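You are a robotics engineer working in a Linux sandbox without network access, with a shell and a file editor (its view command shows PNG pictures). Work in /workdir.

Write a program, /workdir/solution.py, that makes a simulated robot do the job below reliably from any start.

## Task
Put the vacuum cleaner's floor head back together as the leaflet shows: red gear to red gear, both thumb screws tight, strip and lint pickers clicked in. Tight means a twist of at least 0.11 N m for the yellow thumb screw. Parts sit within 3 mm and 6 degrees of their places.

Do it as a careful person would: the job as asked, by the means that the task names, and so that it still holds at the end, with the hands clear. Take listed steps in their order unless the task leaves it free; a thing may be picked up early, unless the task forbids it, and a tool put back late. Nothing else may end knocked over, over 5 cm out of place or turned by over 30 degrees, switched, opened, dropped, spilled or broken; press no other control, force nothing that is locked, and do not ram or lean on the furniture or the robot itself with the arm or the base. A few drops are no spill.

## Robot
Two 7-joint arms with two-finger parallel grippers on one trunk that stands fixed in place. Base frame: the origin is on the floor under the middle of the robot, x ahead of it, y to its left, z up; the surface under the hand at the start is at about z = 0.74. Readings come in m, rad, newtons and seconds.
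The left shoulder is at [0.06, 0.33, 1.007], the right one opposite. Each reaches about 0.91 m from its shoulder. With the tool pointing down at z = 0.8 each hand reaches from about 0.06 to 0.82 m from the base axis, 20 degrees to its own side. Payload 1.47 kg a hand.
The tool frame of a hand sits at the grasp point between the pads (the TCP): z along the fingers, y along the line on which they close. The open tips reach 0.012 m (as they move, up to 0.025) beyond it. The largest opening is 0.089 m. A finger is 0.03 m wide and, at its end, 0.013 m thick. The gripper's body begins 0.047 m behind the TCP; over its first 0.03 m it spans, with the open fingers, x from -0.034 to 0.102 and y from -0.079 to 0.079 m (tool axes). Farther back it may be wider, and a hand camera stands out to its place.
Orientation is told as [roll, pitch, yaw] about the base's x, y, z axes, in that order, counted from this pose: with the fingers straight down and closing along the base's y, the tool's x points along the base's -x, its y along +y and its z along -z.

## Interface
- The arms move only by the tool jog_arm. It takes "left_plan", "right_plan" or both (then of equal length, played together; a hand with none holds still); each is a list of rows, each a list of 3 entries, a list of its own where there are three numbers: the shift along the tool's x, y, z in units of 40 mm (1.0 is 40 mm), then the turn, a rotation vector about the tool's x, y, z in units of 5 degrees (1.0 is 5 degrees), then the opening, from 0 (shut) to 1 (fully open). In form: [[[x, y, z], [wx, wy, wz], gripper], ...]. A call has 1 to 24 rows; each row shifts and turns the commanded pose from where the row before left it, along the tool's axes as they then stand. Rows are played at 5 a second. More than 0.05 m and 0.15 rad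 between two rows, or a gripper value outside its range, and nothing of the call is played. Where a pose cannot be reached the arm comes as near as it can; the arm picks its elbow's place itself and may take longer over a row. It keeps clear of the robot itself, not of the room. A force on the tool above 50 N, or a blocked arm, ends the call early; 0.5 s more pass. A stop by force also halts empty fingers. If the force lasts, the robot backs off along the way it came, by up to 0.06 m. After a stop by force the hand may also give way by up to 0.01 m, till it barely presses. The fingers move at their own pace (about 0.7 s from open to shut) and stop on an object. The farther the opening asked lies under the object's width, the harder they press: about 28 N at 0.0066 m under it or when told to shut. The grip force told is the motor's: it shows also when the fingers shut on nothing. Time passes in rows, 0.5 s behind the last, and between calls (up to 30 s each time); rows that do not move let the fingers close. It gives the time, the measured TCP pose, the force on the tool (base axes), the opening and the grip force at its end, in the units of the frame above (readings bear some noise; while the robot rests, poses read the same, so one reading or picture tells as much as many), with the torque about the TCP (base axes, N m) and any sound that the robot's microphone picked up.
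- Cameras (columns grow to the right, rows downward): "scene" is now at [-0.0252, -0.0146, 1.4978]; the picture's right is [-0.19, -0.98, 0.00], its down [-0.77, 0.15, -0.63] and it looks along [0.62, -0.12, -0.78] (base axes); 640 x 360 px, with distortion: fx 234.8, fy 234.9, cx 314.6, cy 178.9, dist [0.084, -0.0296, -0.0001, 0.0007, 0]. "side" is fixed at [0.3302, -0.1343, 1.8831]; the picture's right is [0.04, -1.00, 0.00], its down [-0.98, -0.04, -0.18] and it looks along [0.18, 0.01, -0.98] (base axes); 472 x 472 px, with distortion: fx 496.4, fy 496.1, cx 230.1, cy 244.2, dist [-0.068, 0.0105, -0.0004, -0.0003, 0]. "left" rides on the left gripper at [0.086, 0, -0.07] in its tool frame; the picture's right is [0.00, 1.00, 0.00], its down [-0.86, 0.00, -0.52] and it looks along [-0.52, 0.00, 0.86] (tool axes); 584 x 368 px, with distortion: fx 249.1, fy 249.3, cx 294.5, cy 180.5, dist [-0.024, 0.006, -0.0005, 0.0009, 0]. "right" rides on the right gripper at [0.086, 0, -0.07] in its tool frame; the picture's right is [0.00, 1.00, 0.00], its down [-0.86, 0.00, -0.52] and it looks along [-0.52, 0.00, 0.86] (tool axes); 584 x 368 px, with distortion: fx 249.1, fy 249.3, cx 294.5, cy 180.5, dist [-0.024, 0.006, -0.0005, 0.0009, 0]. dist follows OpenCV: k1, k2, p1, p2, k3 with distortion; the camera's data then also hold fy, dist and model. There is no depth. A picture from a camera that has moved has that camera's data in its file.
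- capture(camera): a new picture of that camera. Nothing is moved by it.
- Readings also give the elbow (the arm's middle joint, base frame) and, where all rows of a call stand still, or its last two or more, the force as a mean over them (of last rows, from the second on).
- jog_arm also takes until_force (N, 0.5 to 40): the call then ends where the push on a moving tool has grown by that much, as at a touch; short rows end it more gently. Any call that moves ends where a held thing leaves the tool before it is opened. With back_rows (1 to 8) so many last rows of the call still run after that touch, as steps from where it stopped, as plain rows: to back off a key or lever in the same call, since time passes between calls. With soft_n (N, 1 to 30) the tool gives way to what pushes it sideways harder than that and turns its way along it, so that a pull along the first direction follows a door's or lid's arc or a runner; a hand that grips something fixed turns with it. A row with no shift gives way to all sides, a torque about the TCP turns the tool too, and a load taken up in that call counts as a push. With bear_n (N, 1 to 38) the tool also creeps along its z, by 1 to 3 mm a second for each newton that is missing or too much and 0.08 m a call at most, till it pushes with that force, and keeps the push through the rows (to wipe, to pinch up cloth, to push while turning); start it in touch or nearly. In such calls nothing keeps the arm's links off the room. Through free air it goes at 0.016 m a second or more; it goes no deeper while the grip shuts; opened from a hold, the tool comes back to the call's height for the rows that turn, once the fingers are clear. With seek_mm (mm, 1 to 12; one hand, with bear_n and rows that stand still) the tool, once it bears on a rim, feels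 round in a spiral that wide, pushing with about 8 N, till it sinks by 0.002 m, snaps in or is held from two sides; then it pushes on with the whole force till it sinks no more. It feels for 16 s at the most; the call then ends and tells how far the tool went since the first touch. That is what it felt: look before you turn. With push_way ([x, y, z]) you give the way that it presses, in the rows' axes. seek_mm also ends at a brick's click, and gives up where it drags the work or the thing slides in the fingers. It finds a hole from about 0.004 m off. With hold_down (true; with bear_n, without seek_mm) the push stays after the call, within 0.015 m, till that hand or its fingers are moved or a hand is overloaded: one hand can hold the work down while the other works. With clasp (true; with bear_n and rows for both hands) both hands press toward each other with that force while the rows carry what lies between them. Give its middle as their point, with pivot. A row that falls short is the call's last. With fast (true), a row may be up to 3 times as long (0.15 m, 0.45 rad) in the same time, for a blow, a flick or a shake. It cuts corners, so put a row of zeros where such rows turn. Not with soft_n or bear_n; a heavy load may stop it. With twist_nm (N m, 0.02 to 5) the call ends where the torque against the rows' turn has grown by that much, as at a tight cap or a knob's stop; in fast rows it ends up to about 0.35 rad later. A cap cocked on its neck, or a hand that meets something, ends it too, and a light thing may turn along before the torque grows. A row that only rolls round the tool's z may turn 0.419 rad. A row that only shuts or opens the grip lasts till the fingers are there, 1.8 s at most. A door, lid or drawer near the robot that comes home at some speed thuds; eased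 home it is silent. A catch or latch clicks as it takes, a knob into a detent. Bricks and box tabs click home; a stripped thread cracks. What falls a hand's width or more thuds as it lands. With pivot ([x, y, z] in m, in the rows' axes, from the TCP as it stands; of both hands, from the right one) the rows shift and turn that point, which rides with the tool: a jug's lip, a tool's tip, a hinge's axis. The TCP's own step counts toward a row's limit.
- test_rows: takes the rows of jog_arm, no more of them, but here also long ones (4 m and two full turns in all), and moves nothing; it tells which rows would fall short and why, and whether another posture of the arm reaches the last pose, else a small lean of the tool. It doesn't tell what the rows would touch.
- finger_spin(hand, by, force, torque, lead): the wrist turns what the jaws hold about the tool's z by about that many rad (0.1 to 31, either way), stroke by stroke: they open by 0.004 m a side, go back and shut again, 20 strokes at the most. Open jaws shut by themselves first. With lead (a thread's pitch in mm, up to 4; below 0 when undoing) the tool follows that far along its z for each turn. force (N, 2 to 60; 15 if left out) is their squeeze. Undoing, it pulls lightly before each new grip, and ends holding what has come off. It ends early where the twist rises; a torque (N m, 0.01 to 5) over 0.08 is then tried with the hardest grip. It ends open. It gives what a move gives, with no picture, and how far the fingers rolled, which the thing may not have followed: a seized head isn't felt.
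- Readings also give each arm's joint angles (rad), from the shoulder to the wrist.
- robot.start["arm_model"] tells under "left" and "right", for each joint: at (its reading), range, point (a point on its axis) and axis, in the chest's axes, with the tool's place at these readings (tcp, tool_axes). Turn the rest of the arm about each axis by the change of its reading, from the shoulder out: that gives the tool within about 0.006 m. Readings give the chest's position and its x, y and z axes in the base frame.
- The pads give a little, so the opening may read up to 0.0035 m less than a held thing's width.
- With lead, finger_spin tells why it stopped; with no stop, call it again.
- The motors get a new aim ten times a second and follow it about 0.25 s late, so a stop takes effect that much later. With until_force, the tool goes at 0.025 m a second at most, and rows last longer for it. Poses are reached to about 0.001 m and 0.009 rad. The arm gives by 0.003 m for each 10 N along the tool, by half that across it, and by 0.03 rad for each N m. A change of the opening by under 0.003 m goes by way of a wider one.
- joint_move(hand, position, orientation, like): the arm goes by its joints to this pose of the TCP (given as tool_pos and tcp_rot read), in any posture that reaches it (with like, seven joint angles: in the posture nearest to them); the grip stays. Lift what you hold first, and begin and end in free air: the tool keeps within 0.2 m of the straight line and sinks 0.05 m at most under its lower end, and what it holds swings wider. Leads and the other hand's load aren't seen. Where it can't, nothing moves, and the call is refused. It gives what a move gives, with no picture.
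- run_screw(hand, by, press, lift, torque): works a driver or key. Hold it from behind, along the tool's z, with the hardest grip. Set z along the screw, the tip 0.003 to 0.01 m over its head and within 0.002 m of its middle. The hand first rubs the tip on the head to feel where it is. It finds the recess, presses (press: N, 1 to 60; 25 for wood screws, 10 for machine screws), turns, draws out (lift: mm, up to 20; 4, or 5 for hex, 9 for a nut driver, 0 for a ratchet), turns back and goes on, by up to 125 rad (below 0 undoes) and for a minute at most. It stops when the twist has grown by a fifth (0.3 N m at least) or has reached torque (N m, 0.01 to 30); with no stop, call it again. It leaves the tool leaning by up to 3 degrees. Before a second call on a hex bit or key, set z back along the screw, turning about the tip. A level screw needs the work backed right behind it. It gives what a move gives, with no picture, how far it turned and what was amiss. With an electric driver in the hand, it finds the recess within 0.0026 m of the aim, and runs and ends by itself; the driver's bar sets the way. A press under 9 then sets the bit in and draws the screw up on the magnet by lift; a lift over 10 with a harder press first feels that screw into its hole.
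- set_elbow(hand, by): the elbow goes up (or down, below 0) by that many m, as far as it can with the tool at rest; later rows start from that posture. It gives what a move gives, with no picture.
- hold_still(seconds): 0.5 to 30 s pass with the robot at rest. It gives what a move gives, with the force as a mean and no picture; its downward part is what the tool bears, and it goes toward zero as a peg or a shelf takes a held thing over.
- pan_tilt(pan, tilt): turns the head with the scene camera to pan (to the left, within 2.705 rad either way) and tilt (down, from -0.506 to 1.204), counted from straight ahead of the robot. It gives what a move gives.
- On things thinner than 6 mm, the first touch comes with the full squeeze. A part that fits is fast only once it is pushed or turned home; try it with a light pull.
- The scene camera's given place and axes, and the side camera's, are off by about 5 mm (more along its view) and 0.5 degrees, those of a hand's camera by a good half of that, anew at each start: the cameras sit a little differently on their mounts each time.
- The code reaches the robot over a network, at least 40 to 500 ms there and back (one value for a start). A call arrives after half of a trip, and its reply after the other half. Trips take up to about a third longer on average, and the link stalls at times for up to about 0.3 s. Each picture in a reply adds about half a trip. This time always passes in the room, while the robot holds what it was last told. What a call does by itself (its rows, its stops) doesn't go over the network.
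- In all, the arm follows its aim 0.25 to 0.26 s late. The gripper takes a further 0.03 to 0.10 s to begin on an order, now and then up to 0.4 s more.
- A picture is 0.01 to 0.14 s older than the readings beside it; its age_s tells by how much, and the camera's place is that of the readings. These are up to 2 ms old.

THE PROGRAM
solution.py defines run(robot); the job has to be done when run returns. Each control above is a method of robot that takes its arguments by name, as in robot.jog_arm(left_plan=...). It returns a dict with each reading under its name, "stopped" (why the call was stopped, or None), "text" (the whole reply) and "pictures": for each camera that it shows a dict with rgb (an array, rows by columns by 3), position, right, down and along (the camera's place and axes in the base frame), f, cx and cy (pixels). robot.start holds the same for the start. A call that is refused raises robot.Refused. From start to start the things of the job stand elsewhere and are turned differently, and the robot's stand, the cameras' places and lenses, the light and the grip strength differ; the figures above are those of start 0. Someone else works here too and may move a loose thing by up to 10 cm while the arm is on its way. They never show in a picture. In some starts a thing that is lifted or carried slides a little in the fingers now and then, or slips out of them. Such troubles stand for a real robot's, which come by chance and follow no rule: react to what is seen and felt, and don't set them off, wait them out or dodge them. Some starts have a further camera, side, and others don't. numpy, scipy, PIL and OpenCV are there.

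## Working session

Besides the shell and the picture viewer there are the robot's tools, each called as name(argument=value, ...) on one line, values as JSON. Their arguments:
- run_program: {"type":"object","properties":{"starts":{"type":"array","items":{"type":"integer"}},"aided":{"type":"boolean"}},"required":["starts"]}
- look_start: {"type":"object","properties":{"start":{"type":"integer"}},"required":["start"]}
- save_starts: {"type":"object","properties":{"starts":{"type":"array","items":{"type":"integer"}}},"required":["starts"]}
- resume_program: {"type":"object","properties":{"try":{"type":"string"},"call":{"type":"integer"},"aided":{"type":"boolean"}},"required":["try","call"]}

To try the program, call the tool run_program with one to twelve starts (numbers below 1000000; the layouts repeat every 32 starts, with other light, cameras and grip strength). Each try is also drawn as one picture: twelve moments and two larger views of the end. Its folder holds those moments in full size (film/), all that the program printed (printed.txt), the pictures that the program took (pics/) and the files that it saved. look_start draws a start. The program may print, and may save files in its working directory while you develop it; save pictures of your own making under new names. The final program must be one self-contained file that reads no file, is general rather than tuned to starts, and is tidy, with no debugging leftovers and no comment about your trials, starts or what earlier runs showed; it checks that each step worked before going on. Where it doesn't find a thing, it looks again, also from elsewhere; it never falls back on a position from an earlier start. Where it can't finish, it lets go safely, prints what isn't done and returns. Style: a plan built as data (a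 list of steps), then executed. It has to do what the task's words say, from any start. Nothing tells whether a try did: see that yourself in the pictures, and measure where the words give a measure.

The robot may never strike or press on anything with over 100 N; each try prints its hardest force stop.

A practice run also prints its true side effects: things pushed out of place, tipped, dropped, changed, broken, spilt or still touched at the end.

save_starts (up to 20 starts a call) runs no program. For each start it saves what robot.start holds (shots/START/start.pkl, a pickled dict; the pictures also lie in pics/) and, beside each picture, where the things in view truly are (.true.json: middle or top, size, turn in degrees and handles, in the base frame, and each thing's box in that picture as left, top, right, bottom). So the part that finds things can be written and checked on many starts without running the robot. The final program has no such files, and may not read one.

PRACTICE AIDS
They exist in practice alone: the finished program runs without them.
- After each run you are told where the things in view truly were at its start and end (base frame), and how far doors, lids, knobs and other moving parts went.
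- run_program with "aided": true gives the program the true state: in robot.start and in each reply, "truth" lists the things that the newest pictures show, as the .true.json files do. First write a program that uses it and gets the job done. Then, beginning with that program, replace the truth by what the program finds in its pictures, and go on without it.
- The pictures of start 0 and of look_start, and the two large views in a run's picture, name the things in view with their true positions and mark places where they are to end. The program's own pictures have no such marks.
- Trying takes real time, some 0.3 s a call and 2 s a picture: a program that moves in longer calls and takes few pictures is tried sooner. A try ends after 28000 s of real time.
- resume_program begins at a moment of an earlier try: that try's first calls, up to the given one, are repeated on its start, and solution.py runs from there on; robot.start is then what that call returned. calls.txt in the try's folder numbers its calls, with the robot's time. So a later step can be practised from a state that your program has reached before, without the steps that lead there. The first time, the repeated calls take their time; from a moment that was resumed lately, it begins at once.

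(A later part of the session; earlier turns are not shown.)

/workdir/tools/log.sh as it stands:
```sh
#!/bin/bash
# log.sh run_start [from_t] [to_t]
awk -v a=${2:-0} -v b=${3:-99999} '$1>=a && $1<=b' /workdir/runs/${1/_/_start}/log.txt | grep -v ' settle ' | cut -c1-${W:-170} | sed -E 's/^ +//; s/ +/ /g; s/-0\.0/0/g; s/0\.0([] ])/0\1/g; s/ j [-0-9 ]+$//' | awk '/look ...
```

run_program(starts=[32,34,35,36,37,71,41,44,46,47,59,62])

```text
start 32: the program ran to its end; ended at 1470 s after 741 calls; force stops 0; side effects: none; picture: runs/025_start32/film.png
truly, at the start (base frame, m): vacuum head housing middle [0.542, -0.121, 0.757], turned -85.0 degrees; brush roller middle [0.771, -0.135, 0.77], turned -93.0 degrees; sole plate middle [0.59, -0.524, 0.749], turned -166.0 degrees; white bearing block middle [0.437, 0.083, 0.755], turned 114.0 degrees; grey wheel middle [0.7, 0.154, 0.768], turned -90.0 degrees; white bearing block middle [0.543, 0.271, 0.755], turned -138.0 degrees; grey wheel middle [0.7, 0.084, 0.768], turned -90.0 degrees; rubber strip middle [0.719, -0.132, 0.754], turned -93.0 degrees; yellow thumb screw middle [0.599, 0.238, 0.752], turned 176.0 degrees; red lint picker middle [0.501, 0.102, 0.747], turned -30.0 degrees; yellow thumb screw middle [0.765, 0.102, 0.752], turned -83.0 degrees; red lint picker middle [0.565, 0.174, 0.747], turned -32.0 degrees; wheel holder middle [0.677, 0.119, 0.755], turned -90.0 degrees; roller stand middle [0.749, -0.134, 0.756], turned -93.0 degrees
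truly, at the end (base frame, m): vacuum head housing middle [0.536, -0.128, 0.757], turned -85.0 degrees; brush roller middle [0.471, -0.134, 0.768], turned -85.0 degrees; sole plate middle [0.507, -0.131, 0.776], turned -84.0 degrees; white bearing block middle [0.482, -0.25, 0.759], turned 95.0 degrees; grey wheel middle [0.554, -0.181, 0.77], turned -84.0 degrees; white bearing block middle [0.46, -0.017, 0.759], turned -85.0 degrees; grey wheel middle [0.543, -0.072, 0.77], turned -85.0 degrees; rubber strip middle [0.51, -0.13, 0.786], turned -84.0 degrees; yellow thumb screw middle [0.538, -0.016, 0.775], turned 167.0 degrees; red lint picker middle [0.546, -0.105, 0.784], turned -84.0 degrees; yellow thumb screw middle [0.559, -0.237, 0.775], turned 64.0 degrees; red lint picker middle [0.551, -0.148, 0.784], turned -84.0 degrees
690   the thumb screw is not where it was
1462 The floor head is together.

start 34: the program ran to its end; ended at 1250 s after 698 calls; force stops 0; side effects: none; picture: runs/025_start34/film.png
truly, at the start (base frame, m): vacuum head housing middle [0.556, -0.15, 0.757], turned -87.0 degrees; brush roller middle [0.77, -0.147, 0.77], turned -89.0 degrees; sole plate middle [0.584, -0.519, 0.749], turned 58.0 degrees; white bearing block middle [0.493, 0.019, 0.755], turned -109.0 degrees; grey wheel middle [0.759, 0.162, 0.768], turned -91.0 degrees; white bearing block middle [0.762, 0.265, 0.755], turned -81.0 degrees; grey wheel middle [0.758, 0.092, 0.768], turned -91.0 degrees; rubber strip middle [0.719, -0.148, 0.754], turned -89.0 degrees; yellow thumb screw middle [0.529, 0.284, 0.752], turned -63.0 degrees; red lint picker middle [0.623, 0.171, 0.747], turned 124.0 degrees; yellow thumb screw middle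 [0.611, 0.112, 0.752], turned 99.0 degrees; red lint picker middle [0.564, 0.15, 0.747], turned 122.0 degrees; wheel holder middle [0.735, 0.127, 0.755], turned -91.0 degrees
truly, at the end (base frame, m): vacuum head housing middle [0.548, -0.152, 0.757], turned -90.0 degrees; brush roller middle [0.483, -0.151, 0.768], turned -90.0 degrees; sole plate middle [0.519, -0.152, 0.776], turned -90.0 degrees; white bearing block middle [0.482, -0.268, 0.759], turned -90.0 degrees; grey wheel middle [0.561, -0.098, 0.77], turned -90.0 degrees; white bearing block middle [0.483, -0.035, 0.759], turned -90.0 degrees; grey wheel middle [0.56, -0.207, 0.77], turned -90.0 degrees; rubber strip middle [0.522, -0.152, 0.786], turned -90.0 degrees; yellow thumb screw middle [0.561, -0.041, 0.775], turned -83.0 degrees; red lint picker middle [0.561, -0.131, 0.784], turned 90.0 degrees; yellow thumb screw middle [0.561, -0.263, 0.775], turned 79.0 degrees; red lint picker middle [0.56, -0.174, 0.784], turned 90.0 degrees
1067   the part slipped out of the fingers
1245 The floor head is together.

start 35: the program ran to its end; ended at 1230 s after 672 calls; force stops 0; side effects: none; picture: runs/025_start35/film.png
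truly, at the start (base frame, m): vacuum head housing middle [0.516, -0.2, 0.757], turned -89.0 degrees; brush roller middle [0.712, -0.197, 0.77], turned -92.0 degrees; sole plate middle [0.598, -0.532, 0.749], turned -63.0 degrees; white bearing block middle [0.707, -0.007, 0.755], turned -95.0 degrees; grey wheel middle [0.629, 0.105, 0.768], turned -90.0 degrees; white bearing block middle [0.545, 0.238, 0.755], turned -27.0 degrees; grey wheel middle [0.629, 0.035, 0.768], turned -90.0 degrees; rubber strip middle [0.661, -0.195, 0.754], turned -92.0 degrees; yellow thumb screw middle [0.779, 0.109, 0.752], turned -111.0 degrees; red lint picker middle [0.409, -0.025, 0.747], turned 48.0 degrees; yellow thumb screw middle [0.483, -0.012, 0.752], turned 16.0 degrees; red lint picker middle [0.454, 0.137, 0.747], turned -88.0 degrees; wheel holder middle [0.605, 0.07, 0.755], turned -90.0 degrees; roller stand middle [0.691, -0.197, 0.756], turned -92.0 degrees
truly, at the end (base frame, m): vacuum head housing middle [0.515, -0.197, 0.757], turned -90.0 degrees; brush roller middle [0.45, -0.198, 0.768], turned -89.0 degrees; sole plate middle [0.487, -0.197, 0.776], turned -90.0 degrees; white bearing block middle [0.451, -0.315, 0.759], turned -90.0 degrees; grey wheel middle [0.528, -0.142, 0.77], turned -90.0 degrees; white bearing block middle [0.449, -0.081, 0.759], turned 91.0 degrees; grey wheel middle [0.528, -0.252, 0.77], turned 90.0 degrees; rubber strip middle [0.49, -0.197, 0.786], turned -90.0 degrees; yellow thumb screw middle [0.528, -0.086, 0.775], turned -134.0 degrees; red lint picker middle [0.529, -0.219, 0.784], turned 91.0 degrees; yellow thumb screw middle [0.529, -0.308, 0.775], turned 2.0 degrees; red lint picker middle [0.528, -0.176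, 0.784], turned -90.0 degrees
1226 The floor head is together.

start 36: the program ran to its end; ended at 1334 s after 682 calls; force stops 0; side effects: none; picture: runs/025_start36/film.png
truly, at the start (base frame, m): vacuum head housing middle [0.5, -0.246, 0.757], turned -93.0 degrees; brush roller middle [0.717, -0.277, 0.77], turned -89.0 degrees; sole plate middle [0.551, -0.582, 0.749], turned -29.0 degrees; white bearing block middle [0.387, 0.024, 0.755], turned 178.0 degrees; grey wheel middle [0.616, 0.038, 0.768], turned -96.0 degrees; white bearing block middle [0.474, 0.023, 0.755], turned 35.0 degrees; grey wheel middle [0.609, -0.032, 0.768], turned -96.0 degrees; rubber strip middle [0.666, -0.278, 0.754], turned -89.0 degrees; yellow thumb screw middle [0.799, 0.0, 0.752], turned -161.0 degrees; red lint picker middle [0.439, 0.007, 0.747], turned -93.0 degrees; yellow thumb screw middle [0.704, -0.06, 0.752], turned -18.0 degrees; red lint picker middle [0.489, -0.043, 0.747], turned 37.0 degrees; wheel holder middle [0.589, 0.005, 0.755], turned -96.0 degrees
truly, at the end (base frame, m): vacuum head housing middle [0.498, -0.245, 0.757], turned -93.0 degrees; brush roller middle [0.433, -0.24, 0.768], turned -93.0 degrees; sole plate middle [0.47, -0.243, 0.776], turned -93.0 degrees; white bearing block middle [0.439, -0.124, 0.759], turned -93.0 degrees; grey wheel middle [0.514, -0.191, 0.77], turned -93.0 degrees; white bearing block middle [0.427, -0.358, 0.759], turned 87.0 degrees; grey wheel middle [0.508, -0.301, 0.77], turned -93.0 degrees; rubber strip middle [0.472, -0.243, 0.786], turned -93.0 degrees; yellow thumb screw middle [0.517, -0.135, 0.775], turned 175.0 degrees; red lint picker middle [0.51, -0.267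, 0.784], turned -93.0 degrees; yellow thumb screw middle [0.505, -0.357, 0.775], turned -46.0 degrees; red lint picker middle [0.513, -0.224, 0.784], turned 87.0 degrees
1330 The floor head is together.

start 37: the program ran to its end; ended at 2870 s after 1435 calls; force stops 0; side effects: none; picture: runs/025_start37/film.png
truly, at the start (base frame, m): vacuum head housing middle [0.533, -0.177, 0.757], turned -82.0 degrees; brush roller middle [0.761, -0.131, 0.77], turned -96.0 degrees; sole plate middle [0.615, -0.497, 0.749], turned -150.0 degrees; white bearing block middle [0.771, 0.163, 0.755], turned -25.0 degrees; grey wheel middle [0.64, 0.157, 0.768], turned -95.0 degrees; white bearing block middle [0.463, 0.199, 0.755], turned 164.0 degrees; grey wheel middle [0.633, 0.088, 0.768], turned -95.0 degrees; rubber strip middle [0.71, -0.125, 0.754], turned -96.0 degrees; yellow thumb screw middle [0.541, 0.261, 0.752], turned 58.0 degrees; red lint picker middle [0.706, 0.178, 0.747], turned 78.0 degrees; yellow thumb screw middle [0.586, 0.254, 0.752], turned 27.0 degrees; red lint picker middle [0.475, 0.135, 0.747], turned 50.0 degrees; roller stand middle [0.74, -0.129, 0.756], turned -96.0 degrees
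truly, at the end (base frame, m): vacuum head housing middle [0.527, -0.177, 0.757], turned -83.0 degrees; brush roller middle [0.463, -0.186, 0.768], turned -83.0 degrees; sole plate middle [0.499, -0.18, 0.776], turned -83.0 degrees; white bearing block middle [0.448, -0.069, 0.759], turned -83.0 degrees; grey wheel middle [0.547, -0.23, 0.77], turned -83.0 degrees; white bearing block middle [0.478, -0.301, 0.759], turned 97.0 degrees; grey wheel middle [0.533, -0.121, 0.77], turned -83.0 degrees; rubber strip middle [0.502, -0.18, 0.786], turned -83.0 degrees; yellow thumb screw middle [0.554, -0.286, 0.775], turned 30.0 degrees; red lint picker middle [0.538, -0.154, 0.784], turned 97.0 degrees; yellow thumb screw middle [0.526, -0.065, 0.775], turned 9.0 degrees; red lint picker middle [0.543, -0.197, 0.784], turned 97.0 degrees
406   the left hand was held up on its way: stopped in row 24 (left hand): the held thing left the tool; the commanded pose is now the measured one
1936   the part slipped out of the fingers
2073   the left hand was held up on its way: stopped in row 8 (left hand): the held thing left the tool; the commanded pose is now the measured one
2865 The floor head is together.

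start 71: the program ran to its end; ended at 3204 s after 1773 calls; force stops 0; side effects: none; picture: runs/025_start71/film.png
truly, at the start (base frame, m): vacuum head housing middle [0.459, -0.116, 0.757], turned -91.0 degrees; brush roller middle [0.731, -0.09, 0.755], turned 91.0 degrees; sole plate middle [0.524, -0.445, 0.749], turned 163.0 degrees; white bearing block middle [0.344, 0.252, 0.755], turned 27.0 degrees; grey wheel middle [0.609, 0.17, 0.768], turned -98.0 degrees; white bearing block middle [0.492, 0.16, 0.755], turned 25.0 degrees; grey wheel middle [0.598, 0.101, 0.768], turned -98.0 degrees; rubber strip middle [0.615, -0.156, 0.754], turned -85.0 degrees; yellow thumb screw middle [0.457, 0.091, 0.752], turned 48.0 degrees; red lint picker middle [0.409, 0.124, 0.747], turned -177.0 degrees; yellow thumb screw middle [0.426, 0.317, 0.752], turned 163.0 degrees; red lint picker middle [0.32, -0.019, 0.747], turned 94.0 degrees; roller stand middle [0.645, -0.154, 0.756], turned -85.0 degrees; wheel holder middle [0.58, 0.139, 0.755], turned -98.0 degrees
truly, at the end (base frame, m): vacuum head housing middle [0.463, -0.115, 0.757], turned -91.0 degrees; brush roller middle [0.398, -0.114, 0.768], turned -91.0 degrees; sole plate middle [0.435, -0.115, 0.776], turned -91.0 degrees; white bearing block middle [0.396, -0.231, 0.759], turned 89.0 degrees; grey wheel middle [0.477, -0.061, 0.77], turned -91.0 degrees; white bearing block middle [0.4, 0.003, 0.759], turned 89.0 degrees; grey wheel middle [0.475, -0.171, 0.77], turned -91.0 degrees; rubber strip middle [0.615, -0.156, 0.754], turned -85.0 degrees; yellow thumb screw middle [0.474, -0.226, 0.781], turned 47.0 degrees; red lint picker middle [0.409, 0.124, 0.747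], turned -177.0 degrees; yellow thumb screw middle [0.485, 0.328, 0.752], turned -146.0 degrees; red lint picker middle [0.32, -0.019, 0.747], turned 94.0 degrees
314   the brush roller needs another grasp
347   the right hand was held up on its way: stopped in row 7 (right hand): the held thing left the tool; the commanded pose is now the measured one
705   the thumb screw is not where it was
1327   the thumb screw cannot be brought to its place as it is held
2443   the thumb screw cannot be brought to its place as it is held
2969   the left hand was held up on its way: stopped in row 24 (left hand): the held thing left the tool; the commanded pose is now the measured one
3067   the part slipped out of the fingers
3201   dev time cap
3201 Not done: thumb screws in and tight; strip clicked into its channel; lint pickers clicked into their pockets

start 41: the program ran to its end; ended at 1214 s after 718 calls; force stops 0; side effects: none; picture: runs/025_start41/film.png
truly, at the start (base frame, m): vacuum head housing middle [0.456, -0.237, 0.757], turned -89.0 degrees; brush roller middle [0.658, -0.169, 0.77], turned -85.0 degrees; sole plate middle [0.507, -0.556, 0.749], turned 52.0 degrees; white bearing block middle [0.646, 0.211, 0.755], turned 117.0 degrees; grey wheel middle [0.528, 0.073, 0.768], turned -86.0 degrees; white bearing block middle [0.545, 0.141, 0.755], turned 71.0 degrees; grey wheel middle [0.532, 0.003, 0.768], turned -86.0 degrees; rubber strip middle [0.606, -0.173, 0.754], turned -85.0 degrees; yellow thumb screw middle [0.644, 0.107, 0.752], turned -47.0 degrees; red lint picker middle [0.587, 0.07, 0.747], turned 93.0 degrees; yellow thumb screw middle [0.392, 0.006, 0.752], turned 126.0 degrees; red lint picker middle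 [0.348, -0.018, 0.747], turned 102.0 degrees; wheel holder middle [0.506, 0.037, 0.755], turned -86.0 degrees; roller stand middle [0.636, -0.17, 0.756], turned -85.0 degrees
truly, at the end (base frame, m): vacuum head housing middle [0.453, -0.242, 0.757], turned -90.0 degrees; brush roller middle [0.388, -0.243, 0.768], turned -90.0 degrees; sole plate middle [0.425, -0.242, 0.776], turned -90.0 degrees; white bearing block middle [0.388, -0.125, 0.759], turned -90.0 degrees; grey wheel middle [0.466, -0.187, 0.77], turned -90.0 degrees; white bearing block middle [0.388, -0.359, 0.759], turned 90.0 degrees; grey wheel middle [0.466, -0.297, 0.77], turned 90.0 degrees; rubber strip middle [0.427, -0.242, 0.786], turned -90.0 degrees; yellow thumb screw middle [0.466, -0.131, 0.775], turned -71.0 degrees; red lint picker middle [0.466, -0.264, 0.784], turned 90.0 degrees; yellow thumb screw middle [0.466, -0.353, 0.775], turned 102.0 degrees; red lint picker middle [0.466, -0.221, 0.784], turned 90.0 degrees
1054   the lint picker is not where it was
1211 The floor head is together.

start 44: the program ran to its end; ended at 1196 s after 690 calls; force stops 0; side effects: none; picture: runs/025_start44/film.png
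truly, at the start (base frame, m): vacuum head housing middle [0.435, -0.05, 0.757], turned 87.0 degrees; brush roller middle [0.655, -0.033, 0.77], turned -83.0 degrees; sole plate middle [0.502, -0.411, 0.749], turned 109.0 degrees; white bearing block middle [0.313, 0.204, 0.755], turned 56.0 degrees; grey wheel middle [0.493, 0.309, 0.768], turned -85.0 degrees; white bearing block middle [0.642, 0.235, 0.755], turned -78.0 degrees; grey wheel middle [0.5, 0.239, 0.768], turned -85.0 degrees; rubber strip middle [0.604, -0.039, 0.754], turned -83.0 degrees; yellow thumb screw middle [0.439, 0.146, 0.752], turned 33.0 degrees; red lint picker middle [0.392, 0.385, 0.747], turned 86.0 degrees; yellow thumb screw middle [0.698, 0.306, 0.752], turned 144.0 degrees; red lint picker middle [0.371, 0.223, 0.747], turned 100.0 degrees; roller stand middle [0.634, -0.036, 0.756], turned -83.0 degrees; wheel holder middle [0.473, 0.272, 0.755], turned -85.0 degrees; leaflet middle [0.843, -0.03, 0.873], turned -91.0 degrees
truly, at the end (base frame, m): vacuum head housing middle [0.433, -0.04, 0.757], turned 86.0 degrees; brush roller middle [0.498, -0.044, 0.768], turned 86.0 degrees; sole plate middle [0.462, -0.042, 0.776], turned 86.0 degrees; white bearing block middle [0.505, 0.072, 0.759], turned 86.0 degrees; grey wheel middle [0.416, -0.095, 0.77], turned -94.0 degrees; white bearing block middle [0.491, -0.161, 0.759], turned -94.0 degrees; grey wheel middle [0.423, 0.016, 0.77], turned -94.0 degrees; rubber strip middle [0.459, -0.041, 0.786], turned -94.0 degrees; yellow thumb screw middle [0.427, 0.072, 0.775], turned -51.0 degrees; red lint picker middle [0.419, -0.06, 0.784], turned 87.0 degrees; yellow thumb screw middle [0.413, -0.15, 0.775], turned 126.0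 degrees; red lint picker middle [0.422, -0.017, 0.784], turned 87.0 degrees; wheel holder middle [0.473, 0.271, 0.755], turned -85.0 degrees
427   the fingers did not get the sole plate
1190 The floor head is together.

start 46: the program ran to its end; ended at 1266 s after 689 calls; force stops 0; side effects: none; picture: runs/025_start46/film.png
truly, at the start (base frame, m): vacuum head housing middle [0.571, -0.115, 0.757], turned -90.0 degrees; brush roller middle [0.764, -0.089, 0.77], turned -90.0 degrees; sole plate middle [0.571, -0.48, 0.749], turned 75.0 degrees; white bearing block middle [0.434, 0.002, 0.755], turned 170.0 degrees; grey wheel middle [0.573, 0.173, 0.768], turned -66.0 degrees; white bearing block middle [0.51, 0.301, 0.755], turned -74.0 degrees; grey wheel middle [0.602, 0.11, 0.768], turned -66.0 degrees; rubber strip middle [0.712, -0.09, 0.754], turned -90.0 degrees; yellow thumb screw middle [0.745, 0.101, 0.752], turned 156.0 degrees; red lint picker middle [0.456, 0.138, 0.747], turned 168.0 degrees; yellow thumb screw middle [0.507, 0.251, 0.752], turned 54.0 degrees; red lint picker middle [0.672, 0.242, 0.747], turned -122.0 degrees; wheel holder middle [0.566, 0.132, 0.755], turned -66.0 degrees; roller stand middle [0.742, -0.089, 0.756], turned -90.0 degrees
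truly, at the end (base frame, m): vacuum head housing middle [0.57, -0.115, 0.757], turned -91.0 degrees; brush roller middle [0.506, -0.113, 0.768], turned -91.0 degrees; sole plate middle [0.542, -0.114, 0.776], turned -91.0 degrees; white bearing block middle [0.504, -0.231, 0.759], turned 89.0 degrees; grey wheel middle [0.582, -0.171, 0.77], turned -91.0 degrees; white bearing block middle [0.507, 0.003, 0.759], turned -91.0 degrees; grey wheel middle [0.584, -0.06, 0.77], turned -91.0 degrees; rubber strip middle [0.544, -0.114, 0.786], turned -91.0 degrees; yellow thumb screw middle [0.581, -0.226, 0.775], turned 145.0 degrees; red lint picker middle [0.583, -0.137, 0.784], turned 89.0 degrees; yellow thumb screw middle [0.585, -0.004, 0.775], turned 34.0 degrees; red lint picker middle [0.584, -0.094, 0.784], turned -91.0 degrees
1260 The floor head is together.

start 47: the program ran to its end; ended at 1124 s after 618 calls; force stops 0; side effects: none; picture: runs/025_start47/film.png
truly, at the start (base frame, m): vacuum head housing middle [0.462, -0.179, 0.757], turned -89.0 degrees; brush roller middle [0.671, -0.174, 0.77], turned -85.0 degrees; sole plate middle [0.521, -0.536, 0.749], turned -55.0 degrees; white bearing block middle [0.36, 0.04, 0.755], turned -67.0 degrees; grey wheel middle [0.597, 0.112, 0.768], turned -87.0 degrees; white bearing block middle [0.323, -0.181, 0.755], turned -161.0 degrees; grey wheel middle [0.601, 0.042, 0.768], turned -87.0 degrees; rubber strip middle [0.619, -0.179, 0.754], turned -85.0 degrees; yellow thumb screw middle [0.67, 0.043, 0.752], turned -14.0 degrees; red lint picker middle [0.479, 0.131, 0.747], turned -60.0 degrees; yellow thumb screw middle [0.42, 0.005, 0.752], turned 163.0 degrees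; red lint picker middle [0.395, 0.19, 0.747], turned 118.0 degrees; wheel holder middle [0.575, 0.076, 0.755], turned -87.0 degrees; roller stand middle [0.649, -0.176, 0.756], turned -85.0 degrees
truly, at the end (base frame, m): vacuum head housing middle [0.462, -0.181, 0.757], turned -88.0 degrees; brush roller middle [0.396, -0.183, 0.768], turned -88.0 degrees; sole plate middle [0.434, -0.182, 0.776], turned -88.0 degrees; white bearing block middle [0.401, -0.3, 0.759], turned -88.0 degrees; grey wheel middle [0.473, -0.125, 0.77], turned -88.0 degrees; white bearing block middle [0.392, -0.066, 0.759], turned -88.0 degrees; grey wheel middle [0.476, -0.235, 0.77], turned -88.0 degrees; rubber strip middle [0.436, -0.182, 0.786], turned -88.0 degrees; yellow thumb screw middle [0.471, -0.07, 0.775], turned -30.0 degrees; red lint picker middle [0.474, -0.16, 0.784], turned -88.0 degrees; yellow thumb screw middle [0.478, -0.292, 0.775], turned 146.0 degrees; red lint picker middle [0.476, -0.203, 0.784], turned 92.0 degrees
1115 The floor head is together.

start 59: the program ran to its end; ended at 1332 s after 767 calls; force stops 0; side effects: none; picture: runs/025_start59/film.png
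truly, at the start (base frame, m): vacuum head housing middle [0.56, -0.071, 0.757], turned -89.0 degrees; brush roller middle [0.84, -0.03, 0.755], turned 89.0 degrees; sole plate middle [0.577, -0.413, 0.749], turned -118.0 degrees; white bearing block middle [0.749, 0.153, 0.755], turned 1.0 degrees; grey wheel middle [0.679, 0.205, 0.768], turned -90.0 degrees; white bearing block middle [0.525, 0.248, 0.755], turned -39.0 degrees; grey wheel middle [0.679, 0.135, 0.768], turned -90.0 degrees; rubber strip middle [0.712, -0.078, 0.754], turned -85.0 degrees; yellow thumb screw middle [0.523, 0.18, 0.752], turned -79.0 degrees; red lint picker middle [0.438, 0.116, 0.747], turned -42.0 degrees; yellow thumb screw middle [0.467, 0.164, 0.752], turned 57.0 degrees; red lint picker middle [0.457, 0.265, 0.747], turned -58.0 degrees; wheel holder middle [0.655, 0.17, 0.755], turned -90.0 degrees; roller stand middle [0.742, -0.075, 0.756], turned -85.0 degrees
truly, at the end (base frame, m): vacuum head housing middle [0.558, -0.07, 0.757], turned -90.0 degrees; brush roller middle [0.493, -0.07, 0.768], turned -90.0 degrees; sole plate middle [0.53, -0.069, 0.776], turned -90.0 degrees; white bearing block middle [0.493, 0.047, 0.759], turned 90.0 degrees; grey wheel middle [0.571, -0.125, 0.77], turned -90.0 degrees; white bearing block middle [0.494, -0.187, 0.759], turned 90.0 degrees; grey wheel middle [0.571, -0.014, 0.77], turned -90.0 degrees; rubber strip middle [0.532, -0.069, 0.786], turned -90.0 degrees; yellow thumb screw middle [0.571, 0.041, 0.775], turned -98.0 degrees; red lint picker middle [0.571, -0.048, 0.784], turned -90.0 degrees; yellow thumb screw middle [0.571, -0.181, 0.775], turned 39.0 degrees; red lint picker middle [0.571, -0.091, 0.784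], turned -89.0 degrees
1326 The floor head is together.

start 62: the program ran to its end; ended at 3216 s after 1764 calls; force stops 0; side effects: none; picture: runs/025_start62/film.png
truly, at the start (base frame, m): vacuum head housing middle [0.46, -0.203, 0.757], turned -88.0 degrees; brush roller middle [0.671, -0.185, 0.77], turned -89.0 degrees; sole plate middle [0.523, -0.539, 0.749], turned 78.0 degrees; white bearing block middle [0.335, 0.068, 0.755], turned -25.0 degrees; grey wheel middle [0.544, 0.109, 0.768], turned -59.0 degrees; white bearing block middle [0.415, 0.09, 0.755], turned -101.0 degrees; grey wheel middle [0.58, 0.049, 0.768], turned -59.0 degrees; rubber strip middle [0.619, -0.186, 0.754], turned -89.0 degrees; yellow thumb screw middle [0.373, 0.146, 0.752], turned -157.0 degrees; red lint picker middle [0.42, 0.029, 0.747], turned 84.0 degrees; yellow thumb screw middle [0.328, -0.151, 0.752], turned -94.0 degrees; red lint picker middle [0.45, 0.195, 0.747], turned 52.0 degrees; wheel holder middle [0.542, 0.066, 0.755], turned -59.0 degrees; roller stand middle [0.649, -0.186, 0.756], turned -89.0 degrees
truly, at the end (base frame, m): vacuum head housing middle [0.46, -0.203, 0.757], turned -87.0 degrees; brush roller middle [0.396, -0.206, 0.768], turned -87.0 degrees; sole plate middle [0.432, -0.203, 0.776], turned -87.0 degrees; white bearing block middle [0.39, -0.088, 0.759], turned -87.0 degrees; grey wheel middle [0.47, -0.147, 0.77], turned -87.0 degrees; white bearing block middle [0.401, -0.322, 0.759], turned -87.0 degrees; grey wheel middle [0.476, -0.257, 0.77], turned -87.0 degrees; rubber strip middle [0.619, -0.186, 0.754], turned -89.0 degrees; yellow thumb screw middle [0.478, -0.313, 0.781],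 turned -154.0 degrees; red lint picker middle [0.42, 0.029, 0.747], turned 84.0 degrees; yellow thumb screw middle [0.396, -0.684, 0.752], turned -101.0 degrees; red lint picker middle [0.45, 0.195, 0.747], turned 52.0 degrees
604   the thumb screw is not where it was
1431   the thumb screw cannot be brought to its place as it is held
1744   the thumb screw cannot be brought to its place as it is held
2052   the thumb screw cannot be brought to its place as it is held
3208   dev time cap
3208 Not done: thumb screws in and tight; strip clicked into its channel; lint pickers clicked into their pockets
```

```bash
cd /workdir; ls; cat tools/l.sh; wc -l src/*
```

```text
exp
mk.sh
pics
runs
shots
solution.py
src
start0
tools
view
#!/bin/bash
/workdir/tools/log.sh $1 $2 $3 | grep -vE "follow|memorise|hover| shut |[0-9] housing \[|test_rows" | sed -E 's/ F \[[^]]*\]//; s/bearing |thumb |lint |rubber |brush |sole //; s/\[.the (left|right) tool went since the first touch://' | cut -c1-${C:-130}
   229 src/a_geom.py
   171 src/b_view.py
   120 src/c_parts.py
   239 src/d_arm.py
   114 src/e_fit.py
   174 src/f_find.py
   146 src/f_finf.py
   146 src/g_plan.py
   401 src/h_bench.py
   545 src/i_work.py
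    60 src/z_run.py
  2345 total
```

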